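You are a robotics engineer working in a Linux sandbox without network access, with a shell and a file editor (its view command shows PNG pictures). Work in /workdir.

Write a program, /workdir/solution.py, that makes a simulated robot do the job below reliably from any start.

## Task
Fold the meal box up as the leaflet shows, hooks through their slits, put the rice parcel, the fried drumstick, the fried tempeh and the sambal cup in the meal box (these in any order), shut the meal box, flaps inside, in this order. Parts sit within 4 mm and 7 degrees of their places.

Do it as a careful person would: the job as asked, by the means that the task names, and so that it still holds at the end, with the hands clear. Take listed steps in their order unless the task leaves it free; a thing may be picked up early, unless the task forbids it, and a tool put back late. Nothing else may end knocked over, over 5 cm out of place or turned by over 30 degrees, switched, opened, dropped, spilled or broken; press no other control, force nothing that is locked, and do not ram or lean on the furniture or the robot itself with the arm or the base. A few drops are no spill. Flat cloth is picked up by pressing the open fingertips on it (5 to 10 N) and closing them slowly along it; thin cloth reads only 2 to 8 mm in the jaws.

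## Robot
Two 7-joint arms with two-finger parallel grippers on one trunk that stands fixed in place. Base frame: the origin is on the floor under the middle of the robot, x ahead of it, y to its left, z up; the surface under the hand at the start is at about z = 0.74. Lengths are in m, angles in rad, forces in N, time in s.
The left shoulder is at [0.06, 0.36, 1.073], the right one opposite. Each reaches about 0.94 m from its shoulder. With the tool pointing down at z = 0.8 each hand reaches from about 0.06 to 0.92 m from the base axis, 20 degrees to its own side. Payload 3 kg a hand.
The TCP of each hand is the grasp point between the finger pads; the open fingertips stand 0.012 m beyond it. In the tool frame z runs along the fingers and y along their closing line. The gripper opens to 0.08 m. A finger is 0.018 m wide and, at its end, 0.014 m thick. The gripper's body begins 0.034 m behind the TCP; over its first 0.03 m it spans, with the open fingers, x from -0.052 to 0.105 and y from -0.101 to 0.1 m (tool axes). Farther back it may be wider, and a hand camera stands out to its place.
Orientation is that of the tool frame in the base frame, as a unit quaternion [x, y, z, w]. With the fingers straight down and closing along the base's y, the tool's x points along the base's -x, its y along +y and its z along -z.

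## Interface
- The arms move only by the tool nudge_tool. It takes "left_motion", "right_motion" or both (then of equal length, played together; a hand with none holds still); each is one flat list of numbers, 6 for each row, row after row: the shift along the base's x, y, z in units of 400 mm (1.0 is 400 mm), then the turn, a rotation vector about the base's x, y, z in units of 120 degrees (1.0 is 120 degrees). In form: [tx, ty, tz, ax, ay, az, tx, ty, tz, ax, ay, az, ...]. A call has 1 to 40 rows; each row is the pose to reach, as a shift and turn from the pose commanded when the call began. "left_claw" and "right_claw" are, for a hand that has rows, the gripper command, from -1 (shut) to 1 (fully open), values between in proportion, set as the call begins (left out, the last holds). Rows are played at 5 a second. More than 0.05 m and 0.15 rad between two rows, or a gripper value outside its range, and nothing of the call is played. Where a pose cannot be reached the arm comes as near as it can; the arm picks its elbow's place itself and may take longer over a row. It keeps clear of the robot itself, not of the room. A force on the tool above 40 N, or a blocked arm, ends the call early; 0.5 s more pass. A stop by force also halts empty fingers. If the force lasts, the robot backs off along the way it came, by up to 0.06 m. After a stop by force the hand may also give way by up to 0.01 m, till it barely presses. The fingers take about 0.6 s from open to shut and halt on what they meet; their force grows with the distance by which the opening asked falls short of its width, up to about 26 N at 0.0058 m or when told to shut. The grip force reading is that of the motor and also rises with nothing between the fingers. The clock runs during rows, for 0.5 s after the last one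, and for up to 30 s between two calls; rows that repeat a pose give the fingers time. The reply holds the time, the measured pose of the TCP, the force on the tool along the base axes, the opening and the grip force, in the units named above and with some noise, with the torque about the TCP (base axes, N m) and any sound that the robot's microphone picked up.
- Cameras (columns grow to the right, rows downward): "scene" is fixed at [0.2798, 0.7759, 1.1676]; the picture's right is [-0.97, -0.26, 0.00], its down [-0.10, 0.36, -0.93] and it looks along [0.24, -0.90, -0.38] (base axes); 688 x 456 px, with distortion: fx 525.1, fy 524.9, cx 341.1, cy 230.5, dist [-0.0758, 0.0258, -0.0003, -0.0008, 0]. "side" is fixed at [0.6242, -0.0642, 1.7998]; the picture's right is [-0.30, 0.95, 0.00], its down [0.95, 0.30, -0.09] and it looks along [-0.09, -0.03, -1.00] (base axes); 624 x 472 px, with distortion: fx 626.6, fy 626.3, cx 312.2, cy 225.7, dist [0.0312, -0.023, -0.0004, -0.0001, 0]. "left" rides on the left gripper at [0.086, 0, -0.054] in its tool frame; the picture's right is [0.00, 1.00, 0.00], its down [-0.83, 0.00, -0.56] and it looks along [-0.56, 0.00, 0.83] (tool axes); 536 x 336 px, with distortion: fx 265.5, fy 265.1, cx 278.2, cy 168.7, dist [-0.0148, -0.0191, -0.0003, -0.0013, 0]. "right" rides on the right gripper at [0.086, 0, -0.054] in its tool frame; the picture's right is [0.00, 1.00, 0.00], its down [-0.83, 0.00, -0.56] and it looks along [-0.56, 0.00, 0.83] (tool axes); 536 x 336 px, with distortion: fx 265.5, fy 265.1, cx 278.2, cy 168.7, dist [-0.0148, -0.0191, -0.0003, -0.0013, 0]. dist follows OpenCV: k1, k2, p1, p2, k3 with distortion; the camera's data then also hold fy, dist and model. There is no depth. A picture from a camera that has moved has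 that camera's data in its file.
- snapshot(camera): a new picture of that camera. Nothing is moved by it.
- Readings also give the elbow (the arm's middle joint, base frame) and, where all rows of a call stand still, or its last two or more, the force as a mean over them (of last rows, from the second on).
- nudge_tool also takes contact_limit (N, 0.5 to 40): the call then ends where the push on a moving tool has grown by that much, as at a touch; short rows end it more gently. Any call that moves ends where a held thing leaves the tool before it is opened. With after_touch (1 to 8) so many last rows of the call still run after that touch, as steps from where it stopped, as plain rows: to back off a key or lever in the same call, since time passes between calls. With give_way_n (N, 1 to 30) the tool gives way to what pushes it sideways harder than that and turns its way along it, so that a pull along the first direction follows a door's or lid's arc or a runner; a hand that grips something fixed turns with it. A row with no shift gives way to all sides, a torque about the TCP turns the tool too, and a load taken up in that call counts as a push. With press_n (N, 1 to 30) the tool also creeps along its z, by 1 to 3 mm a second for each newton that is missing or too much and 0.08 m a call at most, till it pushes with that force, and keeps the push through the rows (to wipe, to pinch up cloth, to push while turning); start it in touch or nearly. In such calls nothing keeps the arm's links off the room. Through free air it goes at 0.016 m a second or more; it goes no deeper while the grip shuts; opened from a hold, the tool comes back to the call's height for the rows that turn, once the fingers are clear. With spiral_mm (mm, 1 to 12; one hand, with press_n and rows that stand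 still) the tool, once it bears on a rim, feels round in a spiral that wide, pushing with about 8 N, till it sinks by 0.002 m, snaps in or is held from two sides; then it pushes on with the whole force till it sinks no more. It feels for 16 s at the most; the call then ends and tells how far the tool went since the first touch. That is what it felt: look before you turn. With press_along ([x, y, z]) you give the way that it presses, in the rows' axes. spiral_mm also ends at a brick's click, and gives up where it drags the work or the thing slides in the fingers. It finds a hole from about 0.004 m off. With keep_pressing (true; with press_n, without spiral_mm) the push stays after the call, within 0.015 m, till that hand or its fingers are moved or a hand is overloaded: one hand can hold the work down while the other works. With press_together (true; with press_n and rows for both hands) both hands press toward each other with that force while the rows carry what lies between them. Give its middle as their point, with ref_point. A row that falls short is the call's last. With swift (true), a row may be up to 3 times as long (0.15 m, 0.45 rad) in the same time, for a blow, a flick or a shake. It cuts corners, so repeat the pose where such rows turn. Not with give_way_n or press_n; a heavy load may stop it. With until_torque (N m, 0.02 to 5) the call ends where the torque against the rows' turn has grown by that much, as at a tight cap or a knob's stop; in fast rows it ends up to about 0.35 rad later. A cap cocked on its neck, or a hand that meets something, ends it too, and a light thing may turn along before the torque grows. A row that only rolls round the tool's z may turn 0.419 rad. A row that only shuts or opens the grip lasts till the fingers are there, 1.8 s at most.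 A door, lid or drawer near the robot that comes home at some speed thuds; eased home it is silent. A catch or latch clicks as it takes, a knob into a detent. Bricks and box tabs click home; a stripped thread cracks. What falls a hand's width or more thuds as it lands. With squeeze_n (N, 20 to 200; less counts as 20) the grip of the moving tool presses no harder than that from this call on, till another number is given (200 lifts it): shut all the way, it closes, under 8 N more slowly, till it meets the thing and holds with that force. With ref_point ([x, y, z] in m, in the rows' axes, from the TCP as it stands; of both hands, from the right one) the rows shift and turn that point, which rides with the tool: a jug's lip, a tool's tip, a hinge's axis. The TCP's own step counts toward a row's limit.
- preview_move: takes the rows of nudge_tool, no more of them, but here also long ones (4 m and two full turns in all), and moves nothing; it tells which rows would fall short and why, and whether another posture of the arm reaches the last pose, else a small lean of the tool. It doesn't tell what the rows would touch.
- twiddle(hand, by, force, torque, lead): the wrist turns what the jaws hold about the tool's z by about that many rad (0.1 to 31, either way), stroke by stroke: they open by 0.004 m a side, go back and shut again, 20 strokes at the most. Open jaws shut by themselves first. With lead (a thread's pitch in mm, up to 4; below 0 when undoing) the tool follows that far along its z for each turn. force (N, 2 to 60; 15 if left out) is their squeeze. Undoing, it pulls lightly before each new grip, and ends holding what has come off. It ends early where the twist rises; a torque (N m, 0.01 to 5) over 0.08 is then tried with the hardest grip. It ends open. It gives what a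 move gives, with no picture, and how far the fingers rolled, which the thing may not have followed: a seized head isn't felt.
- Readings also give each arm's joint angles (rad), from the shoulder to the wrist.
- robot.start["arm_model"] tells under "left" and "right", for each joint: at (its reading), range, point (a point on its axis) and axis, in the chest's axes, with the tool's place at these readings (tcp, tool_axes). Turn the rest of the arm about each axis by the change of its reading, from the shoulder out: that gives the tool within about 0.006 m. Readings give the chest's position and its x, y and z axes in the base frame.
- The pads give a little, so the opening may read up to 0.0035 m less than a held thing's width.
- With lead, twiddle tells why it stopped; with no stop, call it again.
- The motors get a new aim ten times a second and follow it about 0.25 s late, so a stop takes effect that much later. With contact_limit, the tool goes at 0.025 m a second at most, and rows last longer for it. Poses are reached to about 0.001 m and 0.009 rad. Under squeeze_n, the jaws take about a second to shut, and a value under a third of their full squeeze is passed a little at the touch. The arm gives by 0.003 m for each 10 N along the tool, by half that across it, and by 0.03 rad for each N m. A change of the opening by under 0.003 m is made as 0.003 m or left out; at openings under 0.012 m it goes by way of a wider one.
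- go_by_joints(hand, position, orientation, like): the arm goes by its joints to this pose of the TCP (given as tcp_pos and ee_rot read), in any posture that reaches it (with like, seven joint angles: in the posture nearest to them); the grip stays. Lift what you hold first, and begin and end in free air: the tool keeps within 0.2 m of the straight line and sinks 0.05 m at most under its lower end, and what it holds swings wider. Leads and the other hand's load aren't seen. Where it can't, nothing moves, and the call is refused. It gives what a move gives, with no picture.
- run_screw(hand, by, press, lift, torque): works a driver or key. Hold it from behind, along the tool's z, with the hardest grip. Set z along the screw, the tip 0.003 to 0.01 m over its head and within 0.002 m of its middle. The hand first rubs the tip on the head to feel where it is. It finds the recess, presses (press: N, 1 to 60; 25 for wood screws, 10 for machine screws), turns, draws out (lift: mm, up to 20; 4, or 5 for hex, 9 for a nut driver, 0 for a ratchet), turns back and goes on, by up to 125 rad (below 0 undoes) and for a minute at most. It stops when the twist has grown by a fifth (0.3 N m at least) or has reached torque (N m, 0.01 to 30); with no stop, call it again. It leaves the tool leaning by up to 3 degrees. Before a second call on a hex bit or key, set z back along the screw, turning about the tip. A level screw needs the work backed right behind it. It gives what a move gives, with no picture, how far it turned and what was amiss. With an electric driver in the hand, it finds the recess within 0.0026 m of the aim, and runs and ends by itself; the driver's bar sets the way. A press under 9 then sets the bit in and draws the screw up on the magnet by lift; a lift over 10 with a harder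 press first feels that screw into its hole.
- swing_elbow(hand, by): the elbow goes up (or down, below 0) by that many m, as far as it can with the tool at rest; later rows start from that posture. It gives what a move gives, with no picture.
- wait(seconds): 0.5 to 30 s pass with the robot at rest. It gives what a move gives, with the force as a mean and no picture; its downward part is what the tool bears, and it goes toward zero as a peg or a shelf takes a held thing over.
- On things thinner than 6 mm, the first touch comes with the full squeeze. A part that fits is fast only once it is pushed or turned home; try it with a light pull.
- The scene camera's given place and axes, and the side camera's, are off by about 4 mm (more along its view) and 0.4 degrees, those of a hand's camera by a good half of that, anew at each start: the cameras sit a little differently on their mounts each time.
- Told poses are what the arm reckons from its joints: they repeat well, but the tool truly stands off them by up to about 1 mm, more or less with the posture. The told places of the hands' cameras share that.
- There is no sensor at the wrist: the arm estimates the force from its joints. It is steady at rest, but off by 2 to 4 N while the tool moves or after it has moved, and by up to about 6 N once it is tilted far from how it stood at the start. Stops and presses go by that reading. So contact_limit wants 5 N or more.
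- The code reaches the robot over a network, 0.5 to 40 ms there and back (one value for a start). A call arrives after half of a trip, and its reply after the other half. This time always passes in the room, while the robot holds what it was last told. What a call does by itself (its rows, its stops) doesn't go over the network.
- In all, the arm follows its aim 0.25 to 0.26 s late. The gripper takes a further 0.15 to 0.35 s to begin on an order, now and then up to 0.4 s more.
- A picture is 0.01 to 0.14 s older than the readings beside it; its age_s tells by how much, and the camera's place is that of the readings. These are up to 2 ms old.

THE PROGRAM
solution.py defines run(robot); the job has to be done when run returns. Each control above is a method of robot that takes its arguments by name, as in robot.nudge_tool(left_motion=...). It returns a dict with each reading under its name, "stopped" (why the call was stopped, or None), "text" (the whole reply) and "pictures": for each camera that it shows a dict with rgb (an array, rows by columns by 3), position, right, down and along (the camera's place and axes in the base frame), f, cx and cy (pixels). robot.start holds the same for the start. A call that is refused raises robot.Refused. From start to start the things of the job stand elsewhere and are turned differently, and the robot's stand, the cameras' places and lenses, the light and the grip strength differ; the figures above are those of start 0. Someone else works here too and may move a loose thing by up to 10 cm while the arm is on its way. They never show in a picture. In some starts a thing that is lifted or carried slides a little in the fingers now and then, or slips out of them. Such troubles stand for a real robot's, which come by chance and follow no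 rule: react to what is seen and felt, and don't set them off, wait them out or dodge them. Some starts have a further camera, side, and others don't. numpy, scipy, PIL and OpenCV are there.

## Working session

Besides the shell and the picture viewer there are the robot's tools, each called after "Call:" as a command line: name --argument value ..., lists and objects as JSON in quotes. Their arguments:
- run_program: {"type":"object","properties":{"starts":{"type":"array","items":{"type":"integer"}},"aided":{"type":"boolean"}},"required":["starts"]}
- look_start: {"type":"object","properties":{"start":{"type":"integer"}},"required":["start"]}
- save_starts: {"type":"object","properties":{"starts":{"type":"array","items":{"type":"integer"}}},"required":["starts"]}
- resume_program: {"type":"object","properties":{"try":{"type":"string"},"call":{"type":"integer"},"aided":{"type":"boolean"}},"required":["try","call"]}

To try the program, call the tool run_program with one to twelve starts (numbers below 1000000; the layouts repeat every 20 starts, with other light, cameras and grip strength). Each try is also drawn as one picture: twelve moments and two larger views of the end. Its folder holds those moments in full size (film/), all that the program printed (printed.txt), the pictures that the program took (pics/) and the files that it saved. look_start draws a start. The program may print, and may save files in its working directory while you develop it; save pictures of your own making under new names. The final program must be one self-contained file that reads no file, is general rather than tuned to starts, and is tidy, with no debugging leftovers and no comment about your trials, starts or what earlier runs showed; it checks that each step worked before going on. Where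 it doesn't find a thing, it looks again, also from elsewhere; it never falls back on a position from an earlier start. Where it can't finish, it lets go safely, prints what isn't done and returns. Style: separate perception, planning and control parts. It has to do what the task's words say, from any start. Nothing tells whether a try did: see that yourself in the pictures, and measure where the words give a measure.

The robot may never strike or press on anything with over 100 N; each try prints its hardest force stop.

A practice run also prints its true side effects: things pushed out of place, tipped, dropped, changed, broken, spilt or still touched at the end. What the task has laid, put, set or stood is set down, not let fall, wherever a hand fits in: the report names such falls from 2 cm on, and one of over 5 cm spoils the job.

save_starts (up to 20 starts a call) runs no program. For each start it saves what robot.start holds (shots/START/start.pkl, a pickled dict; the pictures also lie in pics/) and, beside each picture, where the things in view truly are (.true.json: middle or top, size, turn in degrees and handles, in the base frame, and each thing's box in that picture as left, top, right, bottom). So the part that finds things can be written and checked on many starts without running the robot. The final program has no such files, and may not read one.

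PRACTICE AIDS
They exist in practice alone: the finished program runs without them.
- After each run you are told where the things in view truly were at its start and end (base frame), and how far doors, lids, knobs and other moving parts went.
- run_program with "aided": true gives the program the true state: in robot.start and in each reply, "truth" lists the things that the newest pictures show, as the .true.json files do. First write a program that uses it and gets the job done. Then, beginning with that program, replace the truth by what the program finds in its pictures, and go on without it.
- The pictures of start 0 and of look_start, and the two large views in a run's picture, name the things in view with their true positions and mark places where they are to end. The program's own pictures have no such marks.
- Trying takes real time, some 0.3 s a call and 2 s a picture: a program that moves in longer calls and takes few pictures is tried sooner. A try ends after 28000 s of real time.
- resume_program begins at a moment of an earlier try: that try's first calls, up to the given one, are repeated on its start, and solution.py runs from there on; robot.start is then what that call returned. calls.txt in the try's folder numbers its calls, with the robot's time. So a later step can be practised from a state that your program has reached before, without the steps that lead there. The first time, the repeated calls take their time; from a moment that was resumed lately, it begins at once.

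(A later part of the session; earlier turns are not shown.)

```bash
cd /workdir && cat dev/plan.py && cat dev/ctl.py && cat dev/mk.py dev/x11.py dev/x12.py
```

```text
# ======================================================================================
# Planning. With the lid toward the robot, the side x > 0 of the box is the left hand's,
# so a hand's number (+1 or -1) also names its side.
# ======================================================================================

FINGER_HALF_WIDTH = 9
POINTING_DOWN = np.diag([1.0, -1.0, -1.0])
VANTAGES = (350, 310), (370, 190), (480, 400)
EASY_POSTURE = vec(0, -0.5, 0.1, 2.4, 0, 1.2, 0)

# For each food, in the order of packing: how far along it the fingers grip, about where they set it down,
# and in which directions they then push it, as they cannot let go of it next to a wall.
GRIPS = {RICE: -4, TEMPEH: 0, DRUMSTICK: -20, CUP: 0}
SPOTS = {RICE: (29, 4), TEMPEH: (-21, 4), DRUMSTICK: (-35, -23), CUP: (10, -33)}
SHOVES = (RICE, 0), (RICE, 90), (TEMPEH, 0), (TEMPEH, 90), (DRUMSTICK, 180)

# Stages for tucking_pose that take the folded flap in over the front wall, for each opening of the fingers.
# These have to open step by step, or the lid would wedge between them as it comes level.
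LOWERING = {56: ((70, -49.5, 66.5), (75, -52.5, 63)), 60: ((75.5, -52.5, 63), (80, -54.2, 61.5)),
            64: ((80.5, -56, 61.5), (84, -59, 61)), 73: ((84, -68, 61),)}


def hand_axes(azimuth, pitch=0):
    """Fingers down with the camera toward azimuth, then pitched so that the camera sinks."""
    return turn("z", azimuth) @ turn("y", pitch) @ POINTING_DOWN


def outward(hand):
    return 90 - 90 * hand


def from_shoulder(hand, point):
    return point[:2] - vec(60, 360 * hand)


def bearing(hand, point):
    return heading(from_shoulder(hand, point))


def wrist_turn(hand, pose):
    """Roughly how far the last joint is from the middle of its range, for a pose in the base frame."""
    _, _, z, w = Rotation.from_matrix(pose.R @ POINTING_DOWN).as_quat()
    return wrap(2 * heading((w, z)) - 180 + 45 * hand - bearing(hand, pose.p))


def strain(hand, pose):
    """How near a pose in the base frame takes the arm to its limits, which lie at 1."""
    reach = np.linalg.norm(from_shoulder(hand, pose.p))
    return max(abs(wrist_turn(hand, pose)) / 155, reach / 790, -hand * pose.p[1] / 250)


def elbow_spread(hand, frame, wide=False):
    """The posture that keeps an arm's wrist out of the other's way, for a box at frame.

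    Wide suits an arm that holds the blank while the other works nearer to the robot.
    """
    own_side = np.clip(hand * frame.p[1] / 150, 0, 1.1)
    return 0.9 + 0.9 * own_side if wide else 0.3 + 0.5 * own_side


def interpolate(hand, start, way):
    """Rows of allowed size through base-frame waypoints, turning the way round that the wrist can."""
    rows = []
    for goal in way:
        twist = wrist_turn(hand, goal) - wrist_turn(hand, start) + bearing(hand, goal.p) - bearing(hand, start.p)
        tilt = Rotation.from_matrix(turn("z", -twist) @ goal.R @ start.R.T).as_rotvec()
        swing = abs(np.radians(twist)) + np.linalg.norm(tilt)
        need = max(max(np.linalg.norm(goal.p - start.p), 50 * swing) / (goal.speed / 5), swing / 0.145)
        count = max(1, int(np.ceil(need - 1e-6)))
        for t in np.arange(1, count + 1) / count:
            axes = turn("z", twist * t) @ Rotation.from_rotvec(tilt * t).as_matrix() @ start.R
            rows.append(Pose(start.p + (goal.p - start.p) * t, axes))
        start = goal
    return rows or [start]


def pushing(point, azimuth, lean=0, camera=-1):
    """The fingers' leading edge at point, pushing toward azimuth with their narrow faces.

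    A positive lean puts the wrist ahead of the fingertips. The camera leads (+1) or trails (-1).
    """
    axes = hand_axes(azimuth + 90 - 90 * camera, camera * lean)
    return Pose(vec(*point) - axes @ (FINGER_HALF_WIDTH * camera, 0, TIP), axes)


def lookout(side, height=260, out=170):
    return Pose((out * side, 0, height), hand_axes(outward(side), 10))


def calibration_poses(hand):
    """Places from which one camera sees the blank from three sides, from near and from far."""
    return [Pose((x * hand, y, z), hand_axes(outward(hand) + swing * hand, pitch)) for x, y, z, swing, pitch in
            ((-20, 75, 200, 110, 0), (-20, -75, 200, -110, 0), (70, -80, 150, 0, 0), (170, 110, 200, 0, 10))]


def survey_pose(hand, vantage):
    """In the base frame: high over the table, looking across it."""
    x, y = vantage
    return Pose((x, y * hand, TABLE + 420), hand_axes(180))


def roomiest(table, outline, yaw, near, inset=70):
    """The place close to near at which an outline, turned by yaw, keeps clear of the other things."""
    xs, ys = np.meshgrid(table.edge + np.arange(inset, 131, 5), np.arange(-250, 251, 5))
    places = np.column_stack([xs.ravel(), ys.ravel()])
    crowding = np.maximum(20 - table.room_at(places[:, None] + outline @ turn("z", yaw)[:2, :2].T), 0)
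    cost = np.sum(crowding ** 2, axis=1) + np.sum((places - near) ** 2, axis=1) / 100
    return flat_pose(*places[cost.argmin()], TABLE, yaw)


def folding_place(table):
    """The lid hangs over the table's edge but the hooks do not, and the fingers have room round the blank."""
    outline = vec(*[(share * np.interp(y, (-145, -95, -15), (140, 170, 175)), y)
                    for share in steps(-1, 1, 0.25) for y in steps(-145, 100, 16)])
    return roomiest(table, outline, 90, (table.edge + np.clip(520 - table.edge, 115, 130), 0), inset=100)


def tipping_place(table, frame):
    """Far enough from the table's edge for the back wall to bear on the table."""
    return frame.shifted(max(table.edge + 100 - frame.p[0], 0))


def packing_place(table, frame):
    """The lid is away from the robot, with room for a hand between it and the leaflet."""
    return flat_pose(table.edge + 100, frame.p[1], TABLE, -90)


def holding_pose(hand, y):
    """The open fingers pressed on the floor of the blank."""
    return Pose((55 * hand, y, TIP - 7), hand_axes(outward(hand), 4))


def plan_slide(table, box, goal):
    """A hand, where it is to press on the blank, and the places through which it can so take it toward goal."""
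    frame = box.frame
    swing, path = wrap(goal.yaw - frame.yaw), [frame]
    if abs(swing) > 16:
        for by in steps(0, swing, 8)[:-1]:
            path.append(roomiest(table, RIM[::6, 1:3], frame.yaw + by, (0.8 * path[-1].p + 0.2 * goal.p)[:2]))
    path = (path + [goal])[:15]

    def merit(choice):
        hand, press = choice
        strains = []
        for pose in (place @ press for place in path):
            x, camera_x = pose.p[0], pose.apply((107, 0, 0))[0]
            if strain(hand, pose) > 1 or x < table.edge + 60 or camera_x > max(table.edge + 350, x + 50):
                break
            strains.append(strain(hand, pose))
        return len(strains) - max(strains, default=0)

    # Pressed on a side wall the blank follows a turn well; pressed on its floor, it does little more than shift.
    choices = [(hand, Pose((102 * side, 0, TIP - 3), hand_axes(azimuth)))
               for hand in HANDS for side in HANDS for azimuth in (0, 180) if box.angles["side", side] < 8]
    best = max(choices or [(hand, holding_pose(hand, 56)) for hand in HANDS], key=merit)
    return *best, path[:int(np.ceil(merit(best)))]


class Crease:
    """Finger poses for folding a panel whose parent lies flat, at one place along its crease."""

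    def __init__(self, name, place, lean=0, camera=-1):
        panel = PANELS[name]
        self.frame, self.length, self.lean, self.camera = panel.crease, panel.length, lean, camera
        self.along = place * np.sum(panel.crease.R[:, 1])

    def edge(self, out, up, lean=None):
        """The leading edge so far out from the crease and so far above the table."""
        lean = self.lean if lean is None else lean
        return self.frame @ pushing((out, self.along, up - CARD / 2), 180, lean, self.camera)

    def on_face(self, radius, angle, rise=0, lean=None):
        """The leading edge on the outer face of the panel folded to angle."""
        half = CARD / 2
        return self.edge(radius * cos(angle) + half * sin(angle),
                         radius * sin(angle) - half * cos(angle) + half + rise, lean)

    def sweep(self, last):
        """The way of a finger that gets under a loosened panel and raises it to the last angle."""
        low = 4 + 2 * FINGER_HALF_WIDTH * sin(max(-self.lean, 0))
        arc = [self.edge(self.length * cos(a) + 1, max(self.length * sin(a) - 11, low)) for a in steps(14, last, 11)]
        return [pose.at(100) for pose in [self.edge(self.length + 5, low)] + arc]


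def wing_crease(table, frame, side):
    """A wing's crease, at a place that is well beyond the table's edge."""
    return Crease(("wing", side), np.clip(frame.apply((125 * side, 0, 0))[0] - table.edge + 28, 160, 195), 15)


def corner_pose(side, angle, slack, deeper=0):
    """One open finger behind the front wall and the other on its tab, folded to angle."""
    gap, radius, height = 60, 27, 34
    along, normal = vec(side * cos(angle), sin(angle)), vec(side * sin(angle), -cos(angle))
    on_tab = vec(side * 90.3, -58) + radius * along + (CARD / 2 - deeper) * normal
    wall_y = -58 - CARD / 2 - slack
    on_wall = vec(on_tab[0] - side * np.sqrt(gap ** 2 - (on_tab[1] - wall_y) ** 2), wall_y)
    return pushing((*(on_tab + on_wall) / 2, height), heading(on_tab - on_wall) + 90 * side, -10, 1)


def tipping_pose(hand, angle):
    """The grip on a side wall with the box rolled about the crease of its back wall."""
    axes = hand_axes(-90, 45)
    return PANELS["wall", BACK].fold(-angle) @ Pose(vec(87.5 * hand, -4, 46) - axes @ (0, 0, TIP), axes)


def tipped_tab_pose(hand, deeper):
    """One of the open fingers on a back tab while the box lies on its back wall."""
    return pushing((hand * (91 - deeper), 35, 30), outward(-hand), -22)


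def upright_tab_pose(hand, end, deeper):
    """One of the fingers, 20 mm open, on a tab of the upright box, with the hand clear of the wing."""
    return pushing((hand * (91 - deeper), 19 * end, 42), outward(-hand), -31)


def side_grip_pose(side, y):
    """The jaws on a side wall of the upright box."""
    return Pose((88 * side, y, 59), hand_axes(-90))


def food_grip(food):
    """The hand in the food's frame, with the fingertips high enough to clear a tray's rim."""
    return Pose((0, GRIPS[food], 11 + TIP), hand_axes(-90))


def plan_grip(hand, food, pose):
    """Of the ways to grip a food that lies at pose, the easiest on the wrist; skewed where none is in its range."""
    grips = [pose @ flat_pose(0, 0, 0, yaw) @ food_grip(food) for yaw in range(0, 360, food.period)]
    grip = min(grips, key=lambda each: abs(wrist_turn(hand, each) - 30 * hand))
    wrist = wrist_turn(hand, grip)
    return Pose(grip.p, turn("z", np.clip(wrist, -155, 155) - wrist) @ grip.R)


def footprint(food, pose):
    return [cv2.convexHull(np.float32(pose.apply(part)[:, :2]))[:, 0] for part in food.parts]


class Packing:
    """The room that the walls, the hooks and the other foods leave for one food in the box."""

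    def __init__(self, food, packed):
        free = np.zeros((200, 200), np.uint8)
        free[43:158, 13:188] = 1
        hooks = [rectangle(79 * side, 88 * side, 13 * end, 19 * end) for side in HANDS for end in ENDS]
        others = [part for other, pose in packed.items() if other is not food for part in footprint(other, pose)]
        for outline in hooks + others:
            cv2.fillConvexPoly(free, np.round(vec(*outline) + 100).astype(np.int32), 0)
        self.food, self.room = food, ndimage.distance_transform_edt(free) - ndimage.distance_transform_edt(1 - free)

    def gaps(self, points):
        return read_at(self.room, points[:, :2] + 100)

    def spot(self, held):
        """The hand's pose for setting down the food, held at this pose in the tool frame."""
        jaw, usual = self.food.width / 2 + 2.5, vec(*SPOTS[self.food], 0)
        low = np.vstack([held.apply(np.insert(part, 2, 0, axis=1)) for part in footprint(self.food, Pose())]
                        + [block((-9, 0, 9), (-jaw - 15, -jaw, jaw, jaw + 15), (0,))])
        knuckles = block((-10.5, 10.5), (-jaw - 26, jaw + 26), (0,))
        body = block((-20,), (-100, 100), (0,)) + block((-52.5,), (-16, 16), (0,))

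        def hand_at(x, y, swing):
            return Pose((x, y, 14 + TIP), hand_axes(swing - 90))

        def merit(choice):
            pose = hand_at(*choice)
            jam = max(np.max(np.abs(pose.apply(knuckles)[:, :2]) - (86, 56)), pose.apply(body)[:, 1].max() - 57, 0)
            return min(self.gaps(pose.apply(low)).min(), 5) - 10 * jam - np.abs(choice - usual) @ (0.05, 0.05, 0.02)

        best = max((vec(x, y, swing) for x in range(-40, 41, 4) for y in range(-40, 5, 4)
                    for swing in range(-24, 25, 8)), key=merit)
        return hand_at(*max((best + step - (3, 3, 3) for step in np.ndindex(7, 7, 7)), key=merit))

    def shove(self, pose, azimuth):
        """Where the shut fingers come down, meet the food and stop in pushing it as far as there is room; or None."""
        way = vec(cos(azimuth), sin(azimuth))
        outline = np.vstack(footprint(self.food, pose))
        middle = pose.apply((0, GRIPS[self.food], 0))[:2]
        # Only the middle half of its breadth needs a free way; the rest may brush past its neighbours.
        core = (outline + middle + np.outer((outline - middle) @ way, way)) / 2
        distance = next(d for d in range(200) if self.gaps(core + (d + 1) * way).min() < min(d - 4, 4))
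        touch = middle + way * (np.min((outline - middle) @ way) - np.abs(way) @ (12, FINGER_HALF_WIDTH))
        poses = [Pose((*np.clip(touch + d * way, (-59, -44), (59, 4)), 15 + TIP), hand_axes(-90))
                 for d in (-6, 0, distance)]
        fingers = poses[0].apply(block((-9, 9), (-14, 14), (0,)))
        fits = self.gaps(fingers).min() > 1 and (touch - poses[0].p[:2]) @ way > 3
        return poses if fits and distance > 4 and np.linalg.norm(poses[1].p[:2] - touch) < 8 else None


def lid_point(angle, x, along, inward):
    """A point given from the lid's crease, with the lid so far forward of upright."""
    return vec(x, 59 - along * sin(angle) - inward * cos(angle), 58.75 + along * cos(angle) - inward * sin(angle))


def tuck_edge(lid, tuck):
    return lid_point(lid, 0, 114.5 + 28 * cos(tuck), 28 * sin(tuck))


def tuck_grip_pose(side, lid, tuck):
    """The jaws on the tuck flap, just above its crease."""
    grip = Pose((20 * side, 0, TIP + 5), hand_axes(outward(side)))
    return Pose(lid_point(lid, 0, 114.5, 0), turn("x", lid + tuck)) @ grip


def wing_pose(side, overlap, depth):
    """The front one of the fingers, 16 mm apart, so far inside the edge of the upright lid and ahead of it."""
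    axes = hand_axes(outward(side), 40)
    return Pose(lid_point(0, (86.5 - overlap) * side, 80, depth) + axes @ (FINGER_HALF_WIDTH, -8 * side, -TIP), axes)


def lid_push_pose(side, lid):
    """The shut fingers on the outside of the lid."""
    return Pose(lid_point(lid, 0, 106, -CARD / 2) + (0, 14, TIP), hand_axes(outward(side)))


def backing_pose(side, clear):
    """The open fingers behind the back wall."""
    return pushing((25 * side, 58 + clear, 46), -90, -32)


def tucking_pose(side, gap, lid, y, z, height=0):
    """The fingers so far apart: the front one's pad at (y, z), so high above its tip, and the rear one on the lid."""
    under_lid = (vec(0, y, z) - lid_point(lid, 0, 0, -CARD / 2)) @ (0, -cos(lid), -sin(lid))
    roll = turn("x", lid - 90 + np.degrees(np.arcsin(under_lid / np.hypot(gap, height))) + heading((gap, height)))
    return Pose((26 * side, y, z), roll) @ pushing((0, gap / 2, -height), outward(side), 8, 1)


def plan_tuck(tuck):
    """Stages for tucking_pose that fold the flap in along the arc of its edge, which would jam if it had to slide."""
    edges = [tuck_edge(62, angle) + (0, 2, 0) for angle in steps(min(tuck, 60) - 10, 106, 10)]
    return [(62, y, z, 10) for _, y, z in [edges[0] + (0, -14, 7)] + edges]
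# ======================================================================================
# Control
# ======================================================================================

class Setback(Exception):
    """A move was cut short, or a check showed that a step has not worked."""


class Arms:
    """Plays waypoints, given in a movable work frame, on both arms."""

    def __init__(self, robot):
        self.robot = robot
        self.frame = Pose((0, 0, TABLE))
        self.reading = robot.wait(seconds=0.5)
        self.offsets = {hand: np.zeros(3) for hand in HANDS}
        self.commanded = {hand: self.measured(hand) for hand in HANDS}
        self.clicks = 0
        self.still = True

    def read(self, hand, what):
        return np.array(self.reading[f"{HANDS[hand]}_{what}"], float)

    def measured(self, hand):
        return Pose(1000 * self.read(hand, "tcp_pos") + self.offsets[hand],
                    Rotation.from_quat(self.read(hand, "ee_rot")).as_matrix())

    def correct(self, hand, by):
        """Take it from now on that a hand stands so far from where its arm reckons."""
        self.offsets[hand] += by
        self.commanded[hand] = self.commanded[hand].shifted(*by)

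    def pose(self, hand):
        return self.frame.inverse() @ self.measured(hand)

    def aim(self, hand):
        return (self.frame.inverse() @ self.commanded[hand]).at(FAST)

    def gap(self, hand):
        return 1000 * float(self.read(hand, "finger_gap"))

    def wait(self, seconds):
        self.reading = self.robot.wait(seconds=float(np.clip(seconds, 0.5, 30)))
        self.still = True

    def go(self, hand, *way, gap=None, **options):
        self.move({hand: way}, {} if gap is None else {hand: gap}, **options)

    def pinch(self, hand):
        """Shut the fingers on a piece of card."""
        self.go(hand, gap=0)
        st(self, f'pinched {self.gap(hand):.2f}', hand)  #DEV
        if not 0.3 < self.gap(hand) < 6:
            raise Setback("the fingers have missed the card")

    def move(self, ways, gaps=None, carrying=False, **options):
        """Move the hands together along their waypoints, with their openings set at the outset."""
        paths = {hand: interpolate(hand, self.commanded[hand], [self.frame @ pose for pose in way])
                 for hand, way in ways.items()}
        count = max(map(len, paths.values()))
        paths = {hand: path + path[-1:] * (count - len(path)) for hand, path in paths.items()}
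        standing, done = dict(self.commanded), 0
        while done < count:
            stop = self.play({hand: path[done:done + 40] for hand, path in paths.items()}, gaps or {}, options)
            if not stop:
                done += 40
            elif "left the tool" not in stop and "contact_limit" in options:
                return
            elif "left the tool" in stop and not carrying:
                # Two open fingers on the card count as holding it, so that letting go of it stops the move.
                done += int(re.search(r"row (\d+)", stop)[1]) - 1
                paths = {hand: paths.get(hand, [standing[hand]] * count) for hand in HANDS}
            else:
                raise Setback(f"a move was {stop}")

    def play(self, paths, gaps, options):
        """One call of the robot; returns why it was stopped, if it was."""
        call = dict(options)
        for hand, path in paths.items():
            origin, rows = self.commanded[hand], []
            for pose in path:
                rows += list((pose.p - origin.p) / 400)
                rows += list(Rotation.from_matrix(pose.R @ origin.R.T).as_rotvec() / np.radians(120))
            call[f"{HANDS[hand]}_motion"] = [float(value) for value in rows]
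            if hand in gaps:
                call[f"{HANDS[hand]}_claw"] = float(np.clip(gaps[hand] / 40 - 1, -1, 1))
        try:
            self.reading = self.robot.nudge_tool(**call)
        except self.robot.Refused as refusal:
            raise Setback(f"a move was refused: {refusal}")
        self.still = False
        self.clicks += self.reading["text"].count("click")
        trace_text(self)  #DEV
        if self.reading["stopped"]:
            self.commanded = {hand: self.measured(hand) for hand in HANDS}
            return self.reading["stopped"]
        self.commanded.update({hand: path[-1] for hand, path in paths.items()})
        short = [hand for hand in paths if f"{HANDS[hand]} hand out of reach" in self.reading["text"]]
        if short:
            log('SHORT', [(h, self.aim(h).p, self.pose(h).p, self.reading[HANDS[h] + '_joint angles']) for h in short])  #DEV
            self.commanded.update({hand: self.measured(hand) for hand in short})
            raise Setback("an arm fell short of its pose")

    def go_by_joints(self, hand, pose, like):
        """In free air: to a pose in the base frame, in the posture nearest to these joint angles."""
        try:
            self.reading = self.robot.go_by_joints(
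                hand=HANDS[hand], position=((pose.p - self.offsets[hand]) / 1000).tolist(),
                orientation=Rotation.from_matrix(pose.R).as_quat().tolist(), like=like.tolist())
        except self.robot.Refused as refusal:
            raise Setback(f"a move was refused: {refusal}")
        self.still = False
        trace_text(self)  #DEV
        self.commanded[hand] = pose
        if self.reading["stopped"] or np.linalg.norm(self.measured(hand).p - pose.p) > 3:
            self.commanded = {each: self.measured(each) for each in HANDS}
            raise Setback("an arm fell short of its pose")

    def settle(self, hand, spread):
        """In free air: swing the elbow out or in, till the third joint leads the first by spread."""
        for _ in range(3):
            joints = self.read(hand, "joint angles")
            lack = spread - (joints[2] - joints[0])
            if abs(lack) < 0.3:
                break
            self.go_by_joints(hand, self.commanded[hand], joints + 0.6 * lack * vec(-1, 0, 1, 0, 0, 0, 0))
#!/usr/bin/env python3
"""mk.py files... : concatenates into solution.py, adds which_start(robot) for experiments"""
import sys,glob,json,re
F={}
for f in glob.glob('/workdir/shots/*/pics/000_scene.json'):
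    F[int(f.split('/')[-3])]=json.load(open(f))['position']
src=''.join(open('/workdir/dev/'+f).read()+'\n' for f in 'geo.py see.py plan.py ctl.py job.py dbg.py'.split()+[a for a in sys.argv[1:] if a.endswith('.py')])
for f in sys.argv[1:]:
    if '=' in f: src+=f+'\n'
    if '@' in f:   # run@task : restores the state at the task's first attempt, prints the call to resume at
        r,n=f.split('@'); d=glob.glob(f'/workdir/runs/{r}*')[0] if '_' not in r else '/workdir/runs/'+r
        S=[s for s in map(eval,open(d+'/tasks.txt')) if s['n']==int(n)][0]; src+=f'\nRESUME.append({S!r})\n'
        print('resume',d,[l for l in open(d+'/calls.txt') if l[0].isdigit() and 'snapshot' not in l and float(l.split()[1])<=S['t']+.06][-1])
if 'which_start' in src:
    src+=f"\n_FP={F}\ndef which_start(robot):\n    p=robot.start['pictures']['scene']['position']\n    return min(_FP,key=lambda k:np.linalg.norm(p-_FP[k]))\n"
compile(src,'solution.py','exec')
open('/workdir/solution.py','w').write(src)
import symtable,builtins
top=symtable.symtable(src,'solution.py','exec'); known={s.get_name() for s in top.get_symbols() if s.is_assigned() or s.is_imported() or s.is_namespace()}|set(dir(builtins))
def walk(t):
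    for s in t.get_symbols():
        if s.is_global() and s.is_referenced() and s.get_name() not in known: print('UNDEFINED',s.get_name(),'in',t.get_name())
    for c in t.get_children(): walk(c)
walk(top)
ts0=trace_start
def trace_start(B,tasks):
    t=ts0(B,tasks); B.arms.commanded={h:B.arms.measured(h) for h in HANDS}
    B.doubts={"lid": (20, 95), "tuck": (20, 60), **dict.fromkeys(WINGS, (0, 20))}
    B.expect(dict.fromkeys(("lid", "tuck", *WINGS), 90)); B.inspect(*HANDS)
    return tasks[-1:]
ts0=trace_start
def trace_start(B,tasks):
    RESUME[0]['n']=len(tasks)-1
    t=ts0(B,tasks); t[-1].tries=TRIES
    B.believe(Box(B.box.frame@Pose((0,DY,0)),B.box.angles))
    return t
bp0=backing_pose
def backing_pose(side,clear): return bp0(side,clear+DB)
```

```bash
cd /workdir && cat dev/dbg.py dev/S dev/T dev/K; ls runs | tail -12; grep -n "SHORT\|SETBACK\|out of reach" runs/067*/log.txt | cut -c1-400 | head
```

```text
np.set_printoptions(precision=1, suppress=True, linewidth=200)
LOG=open('log.txt','w')
def log(*a):
    print(*a,file=LOG); LOG.flush()
SH={'meal box':'box','left wall':'LW','right wall':'RW','front wall':'FW','back wall':'BW','lid':'LID','tuck flap':'TF','left lid wing':'LWG','right lid wing':'RWG'}
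for a in('front','back'):
    for b in('left','right'):
        SH[f'{a} {b} corner tab']=(a[0]+b[0]).upper()+'T'; SH[f'{a} {b} hook']=(a[0]+b[0]).upper()+'H'
def truth(r): return {SH.get(t['name'].replace('meal box ',''),t['name']):t for t in r.get('truth',[])}
SEEN={}
JL=open('joints.txt','w')
def pz(P): return (P.p.tolist(),P.R.tolist())
def trace_text(A):
    TR.update(truth(A.reading))
    print(A.reading['time'],*[A.reading[n+k] for n in HANDS.values() for k in('_joint angles','_elbow')],file=JL); JL.flush()
    for l in A.reading['text'].split('\n'):
        if (not l.startswith(('time','left','right','chest')) or ':' not in l or ' hand ' in l) and 'stops so far' not in l: log('   !!',l[:150])
def st(A,tag,*hs):
    T=truth(A.reading); b=T.get('box')
    new={k:T[k]['now'] for k in sorted(T) if abs(T[k].get('now',0)-SEEN.get(k,0))>0.7}
    log(tag,A.reading['time'],*[f"{HANDS[h][0]}{A.pose(h).p-A.aim(h).p} F{(A.read(h,'contact_force')@A.frame.R).round()}" for h in hs],
        f"| {A.frame.inverse().apply(1000*vec(*b['centre'])).round()} {wrap(b['yaw']-A.frame.yaw):.0f} t{b['tilt']}" if b else '',' '.join(f"{k}={v:g}" for k,v in new.items()))
    SEEN.update(new)
def js(A): log([(A.reading[n+'_joint angles'],A.reading[n+'_elbow']) for n in HANDS.values()])
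LR={1:'R',-1:'L'}; FB={-1:'F',1:'B'}
TN={'lid':'LID','tuck':'TF'}
for s_ in(1,-1):
    TN['side',s_]=LR[s_]+'W'; TN['wing',s_]=LR[s_]+'WG'; TN['wall',s_]=FB[s_]+'W'
    for e_ in(1,-1): TN['tab',s_,e_]=FB[e_]+LR[s_]+'T'; TN['hook',s_,e_]=FB[e_]+LR[s_]+'H'
LOOKS=open('looks.txt','w'); VIEWS=[]; TR={}
def trace_edge(s): log('edge',[(int(MAP_X[i]),round(float(s[i]),2)) for i in np.flatnonzero((s>.3)&(s==ndimage.maximum_filter1d(s,9)))])
def trace_view(J,hand,reply,parts):
    TR.update(truth(J.arms.reading)); TR.update(truth(reply)); p=reply['pictures'][HANDS[hand]]
    VIEWS.append(dict(hand=hand,off=J.arms.offsets[hand].tolist(),t=J.arms.reading['time'],pos=list(map(float,p['position'])),arms={h:(pz(J.arms.measured(h)),J.arms.gap(h)) for h in HANDS}))
def true_frame():
    b=TR['box']; yaw=b['yaw']
    ax=[heading(TR[k]['axis'])-o for k,o in(('LW',90),('RW',-90),('FW',180),('BW',0),('LID',0)) if k in TR]
    ax=[a for a in ax if abs(wrap(a-yaw))<1]
    if ax: yaw+=wrap(ax[0]-yaw)*0.8
    return flat_pose(b['centre'][0]*1000,b['centre'][1]*1000,740,yaw)
def bz(b): return b and (b.frame.p.tolist(),float(b.frame.yaw),{k:float(v) for k,v in b.angles.items()})
def trace_look(J,views,box,scans):
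    rec=dict(views=VIEWS[-len(views):],prior=bz(J.box),box=bz(box),scans=scans,mounts={h:pz(m) for h,m in J.mounts.items()})
    s=f"LOOK{len(VIEWS)} {VIEWS[-1]['t']} {''.join(HANDS[v.hand][0] for v in views)}"
    if box: s+=f" {box.frame.p[:2]} {box.frame.yaw:.1f} a{agreement(views,box):.2f}"
    if 'box' in TR:
        F=true_frame(); rec['true']=bz(Box(F,{k:TR.get(n,{}).get('now',0) for k,n in TN.items()}))
        if box:
            s+=f" err{F.inverse().apply(box.frame.p)[:2]} {wrap(box.frame.yaw-F.yaw):.1f} "
            s+=' '.join(f"{n}={box.angles[k]:.0f}/{TR[n]['now']:.0f}" for k,n in TN.items() if n in TR and (k in(scans or()) or abs(box.angles[k]-TR[n]['now'])>max(3,300/PANELS[k].length)))
    elif box: s+=' '+' '.join(f"{TN[k]}={box.angles[k]:.0f}" for k in scans or())
    log(s); print(repr(rec),file=LOOKS); LOOKS.flush()
def true_food(food):
    t=TR.get(food.name)
    return t and flat_pose(*(1000*vec(*t['centre'][:2])),1000*t['foot_top_z'][0],t['yaw']+90*(food is TEMPEH)+180*(food is DRUMSTICK))
def ferr(food,p):
    T=true_food(food); return f"err{T.inverse().apply(p.p)} {wrap(p.yaw-T.yaw,food.period):.0f}" if T else f"{p.p} {p.yaw:.0f}"
def trace_food(F,poses):
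    P=sorted(poses,key=lambda p:-F.merit(p)-.2*F.on_tray(p))
    log(f'  food{len(VIEWS)}',F.food.name[-6:],*([ferr(F.food,P[0])] if P else []),*[f"{F.merit(p):.2f}{'t'*F.on_tray(p)}" for p in P[:2]])
def trace_held(P,F,hand,nominal,seen):
    log('  held nominal',ferr(F.food,nominal),f'{F.merit(nominal):.2f} seen',ferr(F.food,seen),f'{F.merit(seen):.2f} tilt',TR.get(F.food.name,{}).get('tilt'),f'gap {P.arms.gap(hand):.1f}')
def trace_stock(P):
    log('  stock',*[f"{f.name[-6:]} {p.p[:2].round()} {p.yaw:.0f} {ferr(f,P.bench.box.frame@p) if TR else ''} t{TR.get(f.name,{}).get('tilt')};" for f,p in P.packed.items()])
TASKS=open('tasks.txt','w'); ALL=[]
def stages():
    S=[getattr(getattr(t.act,'func',t.act),'__self__',None) for t in ALL]
    return [s for s in S if isinstance(s,Folder)][0],[s for s in S if isinstance(s,Packer)][0]
def trace_task(task,B,attempt):
    A=B.arms; F,P=stages(); log(f"== {ALL.index(task)} {task.aim} {'RETRY '*(attempt>{1:9,13:3}.get(ALL.index(task),0))}{A.reading['time']}")
    print(repr(dict(n=ALL.index(task),t=A.reading['time'],cmd={h:pz(p) for h,p in A.commanded.items()},box=bz(B.box),mounts={h:pz(m) for h,m in B.mounts.items()},holder=B.holder,off={h:o.tolist() for h,o in A.offsets.items()},
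        edge=B.table and int(B.table.edge),place=F.place and pz(F.place),rise={h:float(r) for h,r in F.rise.items()},packed={f.name:pz(p) for f,p in P.packed.items()})),file=TASKS); TASKS.flush()
RESUME=[]; LAST=99
def trace_start(B,tasks):
    ALL.extend(tasks)
    if not RESUME: return tasks[:LAST]
    R=min(RESUME,key=lambda r:abs(r['t']+.5-B.arms.reading['time'])); F,P=stages(); mk=lambda t:Pose(t[0],np.array(t[1])); b=R['box']
    B.arms.commanded={h:mk(t) for h,t in R['cmd'].items()}; B.believe(Box(flat_pose(*b[0],b[1]),b[2])); B.mounts.update({h:mk(m) for h,m in R['mounts'].items()}); B.holder=R['holder']
    B.arms.offsets.update({h:vec(*o) for h,o in R.get('off',{}).items()})
    B.table=Table.__new__(Table); B.table.edge=R['edge']; B.table.room=np.full((400,800),99.); F.place=mk(R['place']); F.rise=R['rise']
    P.packed.update({f:mk(R['packed'][f.name]) for f in SPOTS if f.name in R['packed']})
    return tasks[R['n']:LAST]
def trace_end(B):
    st(B.arms,'end'); B.arms.wait(5); st(B.arms,'end+30')
    for c in('scene','side'):
        with suppress(B.robot.Refused): TR.update(truth(B.robot.snapshot(camera=c)))
    log('END',B.arms.reading['time'],' '.join(f"{n}={TR[n]['now']:g}" for n in TN.values() if n in TR))
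#!/usr/bin/env python3
"""S [n] : short summary of the last n runs"""
import sys,glob,re,os,time
print(time.strftime('%H:%M'))
for d in sorted(glob.glob('/workdir/runs/*'))[-int((sys.argv+[1])[1]):]:
    print('#',d.split('/')[-1]); task=''; worst=[]; amin=(9,0)
    if not os.path.exists(d+'/log.txt'): continue
    for l in open(d+'/log.txt'):
        l=l.rstrip()
        if l.startswith('=='): task=l.split()[1]
        if re.search('RETRY|SETBACK|SHORT|^END|!! (?!heard: click|stopped)|refused',l): print('  ',task,l[:110])
        m=re.match(r'LOOK(\d+).* a(-?[\d.]+)( err\[(.*?)\] (\S+))?',l)
        if m and int(task)>2:
            amin=min(amin,(float(m[2]),m[1]))
            if m[3]: worst.append((max(*[abs(float(x)) for x in m[4].split()],1.5*abs(float(m[5]))),m[1]))
    print('   worst',[(round(a,1),b) for a,b in sorted(worst)[:-5:-1]],'amin',amin)
#!/usr/bin/env python3
import sys,re
S={}
for l in open(f'/workdir/runs/{sys.argv[1]}/log.txt'):
    if not l.startswith('LOOK'): S.update(re.findall(r'(\w+)=([-\d.]+)',l))
    m=re.match(r'(tuck|lid bent|dwelt) .*?[lr]\[(.*?)\] F\[(.*?)\] \| \[(.*?)\]',l)
    if m: print(f"[z{float(m[2].split()[2]):.0f} y{float(m[4].split()[1]):.0f} {float(S['LID']):.0f}/{float(S['TF']):.0f}]",end='')
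    elif l.startswith(('CASE','SETB','END')): print('\n'+l[:40].strip(),end=' ')
    elif l.startswith('LOOK') and 'TF=' in l: print('',*re.findall(r'(?:LID|TF)=(\S+)',l),end=' ')
print()
#!/bin/bash
cd /workdir; (python3 dev/ksim.py "$@" 0 1 2 3 4 5 6 7 8 9 > tmp/o1 2>&1 &  python3 dev/ksim.py "$@" 10 11 12 13 14 15 16 17 18 19 > tmp/o2 2>&1; wait); cat tmp/o1 tmp/o2 | awk '/^L/{h=$0;next} {if(h)print h; h=""; print}'
061_start191
061_start194
061_start195
061_start196
061_start197
061_start198
062_start183
063_start183
064_start183
065_start183
066_start183
067_start183
7:   !! left hand out of reach, approached as far as the arm can: row 7 (row 7: the arm would meet the other arm; short by 0.009 m and 0.017 rad)
8:SHORT [(1, array([-18.8, -44.9, 122.9]), array([-19.6, -31.5, 110.2]), [0.279, 0.258, 0.45, 2.485, -0.051, 0.318, -0.806])]
9:SETBACK an arm fell short of its pose
10:   !! left hand out of reach, approached as far as the arm can: row 1 (row 1: the arm would meet the other arm; short by 0.013 m and 0.0 rad)
11:SHORT [(1, array([-26.7, -32.3, 260. ]), array([-19.6, -31.5, 110.3]), [0.279, 0.257, 0.449, 2.485, -0.051, 0.318, -0.806])]
26:   !! left hand out of reach, approached as far as the arm can: row 7 (row 7: the arm would meet the other arm; short by 0.008 m and 0.017 rad)
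27:SHORT [(1, array([-18.8, -44.9, 122.9]), array([-18.9, -32.7, 111. ]), [0.091, 0.283, 0.618, 2.487, -0.206, 0.323, -0.7])]
28:SETBACK an arm fell short of its pose
29:   !! left hand out of reach, approached as far as the arm can: row 1 (row 1: the arm would meet the other arm; short by 0.013 m and 0.0 rad)
30:SHORT [(1, array([-25.9, -33.5, 260. ]), array([-18.9, -32.6, 111.1]), [0.091, 0.283, 0.618, 2.487, -0.206, 0.323, -0.7])]
```

```bash
cd /workdir && sed -n 1,25p runs/067*/log.txt | cut -c1-200; cat dev/x14.py; python3 dev/mk.py && python3 dev/fake.py 10 | tail -3; dev/K T=14,15,26 | head -40; nproc
```

```text
CASE 0 -1.5
tuck 56.3 796.8 l[-0.  -0.5  0.7] F[-2. -2.  0.] | [-1.  1.  1.] 0 t0 BLH=92.1 BW=90.2 FLT=90 FRT=89.9 FW=89.8 LID=61.2 LW=90 LWG=92.7 RWG=92.8 TF=33.6
backed 802.1 r[ 0.2 -0.3 -0.2] F[-2.  1. -1.] | [-1. -2.  1.] -1 t0 BRH=92.2 BRT=90.3 LID=60.3 RW=90.4
tuck 55.4 805.2 l[-0.1 -0.5  1.2] F[-1. -1.  2.] | [ 0. -2.  1.] -1 t0 BW=88.9 TF=113.6
tuck 55.6 806.4 l[0.2 0.2 1.3] F[-1.  1.  3.] | [ 0. -5.  1.] 0 t0 LID=72.3 TF=114.8
tuck 60.1 807.8 l[-0.2  0.2  1.5] F[-3. -0.  2.] | [ 0. -3.  1.] -1 t0 LID=77.1 TF=110.8
   !! left hand out of reach, approached as far as the arm can: row 7 (row 7: the arm would meet the other arm; short by 0.009 m and 0.017 rad)
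SHORT [(1, array([-18.8, -44.9, 122.9]), array([-19.6, -31.5, 110.2]), [0.279, 0.258, 0.45, 2.485, -0.051, 0.318, -0.806])]
SETBACK an arm fell short of its pose
   !! left hand out of reach, approached as far as the arm can: row 1 (row 1: the arm would meet the other arm; short by 0.013 m and 0.0 rad)
SHORT [(1, array([-26.7, -32.3, 260. ]), array([-19.6, -31.5, 110.3]), [0.279, 0.257, 0.449, 2.485, -0.051, 0.318, -0.806])]
LOOK2 823.2 lr [444.9  -4.7] -89.8 a0.60 err[0.7 0.9] 0.2 LID=41/42 TF=65/62 BRT=87/90 FRT=88/90 BLT=87/90 FLT=87/90
CASE -2 6
tuck 55.9 827.9 l[ 0.1 -0.8 -0.6] F[0. 1. 0.] | [-1.  1.  1.] -0 t0 BLT=90.2 LID=63.6 TF=61.9
backed 833.2 r[-0.5  0.4  0.1] F[-1.  1.  0.] | [-1.  1.  1.] -0 t0 
tuck 56.3 835.9 l[ 0.9 -0.9  0.1] F[-2. -2.  3.] | [-1.  5.  1.] -0 t0 LID=65.2 TF=101.8
tuck 56.3 837.0 l[ 0.7 -0.8 -0.1] F[-0. -0.  1.] | [-1.  2.  1.] -0 t0 LID=76.3 TF=97.9
tuck 60.4 838.0 l[0.8 0.3 3. ] F[-3.  1.  7.] | [-1.  4.  1.] -0 t0 LID=77.8 TF=90.6
LOOK4 847.9 lr [447.5  -4.3] -90.1 a0.59 err[0.3 0.5] -0.1 LID=44/44 TF=66/62 BRT=87/90 FRT=87/90 BLT=88/90 FLT=87/90
CASE 0 -2.5
tuck 56.3 852.8 l[-0.2 -0.7  0.1] F[-1. -1.  0.] | [-0. -1.  1.] 0 t0 LID=62.6 TF=62
backed 858.1 r[-0.5  0.8 -0.1] F[-1. -0. -1.] | [-0. -4.  1.] 0 t0 LID=61.6
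tuck 56.7 860.6 l[-0.2 -0.3  0.6] F[-1. -1.  2.] | [-0. -5.  1.] 0 t0 LID=59.8 TF=114.5
tuck 56.3 861.8 l[-0.3 -0.   1. ] F[-1. -2.  2.] | [ 1. -8.  1.] 0 t0 LID=71.4 TF=118.1
tuck 60.9 863.2 l[-0.1 -0.3  1. ] F[-2. -1.  2.] | [ 1. -5.  1.] 0 t0 LID=77.8 TF=110.5
ts0=trace_start
bp0=backing_pose
DB=[0]
def backing_pose(side,clear): return bp0(side,clear+DB[0])
def trace_start(B,tasks):
    RESUME[0]['n']=len(tasks)-1
    t=ts0(B,tasks); C=t[-1].act.__self__; A=B.arms; L0=dict(LOWERING)
    del LOWERING[73], LOWERING[64]
    steer0=C.steer
    def steer(hand,gap,way):
        steer0(hand,gap,way)
        if gap==60:
            A.go(hand,tucking_pose(-hand,60,74,-52.5,65).at(25),tucking_pose(-hand,60,62,-48,82).at(30),tucking_pose(-hand,60,56,-75,110).at(50),gap=60)
    C.steer=steer
    for dy,db in CASES:
        log('CASE',dy,db); DB[0]=db; B.believe(Box(B.box.frame@Pose((0,dy,0)),B.box.angles)); SEEN.pop('TF',0)
        try: C.tuck_in(-B.nearer_hand())
        except Setback as e: log('SETBACK',e); B.let_go()
        B.doubts={"lid": (20, 95), "tuck": (20, 95)}; B.inspect(*HANDS)
        if C.lid()>70 or B.box.frame.p[0]<395: break
        if C.angle('tuck')>75: C.ease_tuck_flap()
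    return []
The meal box is folded, filled and shut.
calls 268 pics 103 time 616.9
L0 e340 at [470.   0.] slides 1 t647
    26 arms -3.00 (22, 5, 6) t638
L1 e340 at [470.  -5.] slides 1 t665
    26 arms -3.00 (22, 5, 6) t656
L2 e440 at [555.   0.] slides 2 t685
    26 arms -3.00 (22, 5, 6) t676
L3 e340 at [470.   0.] slides 1 t648
    26 arms -3.00 (22, 5, 6) t639
L4 e340 at [470.   0.] slides 2 t697
    26 arms -3.00 (22, 5, 6) t688
L5 e440 at [555.   0.] slides 2 t684
    26 arms -3.00 (22, 5, 6) t675
L6 e340 at [ 470. -120.] slides 2 t699
    26 arms -3.00 (22, 5, 6) t692
L7 e340 at [470.   0.] slides 2 t682
    26 arms -3.00 (22, 5, 6) t673
L8 e440 at [555.   0.] slides 1 t665
    26 arms -3.00 (22, 5, 6) t656
L9 e340 at [470.   0.] slides 1 t658
    26 arms -3.00 (22, 5, 6) t649
L10 e440 at [555. -90.] slides 1 t653
    26 arms -3.00 (22, 5, 6) t645
L11 e340 at [ 455. -135.] slides 2 t700
    26 arms -3.00 (22, 5, 6) t693
L12 e440 at [555.  50.] slides 1 t645
    26 arms -3.00 (22, 6, 5) t638
L13 e390 at [ 515. -130.] slides 2 t692
    26 arms -3.00 (22, 5, 6) t683
L14 e390 at [510. -10.] slides 2 t678
    26 arms -3.00 (22, 5, 6) t669
L15 e440 at [ 540. -150.] slides 2 t685
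    26 arms -3.00 (22, 4, 2) t672
L16 e390 at [520. -95.] slides 1 t659
    26 arms -3.00 (22, 5, 6) t652
L17 e440 at [555.   0.] slides 1 t668
    26 arms -3.00 (22, 5, 6) t659
L18 e390 at [520.   0.] slides 1 t661
    26 arms -3.00 (22, 5, 6) t652
L19 e390 at [515. -15.] slides 2 t693
    26 arms -3.00 (22, 5, 6) t684
2
```

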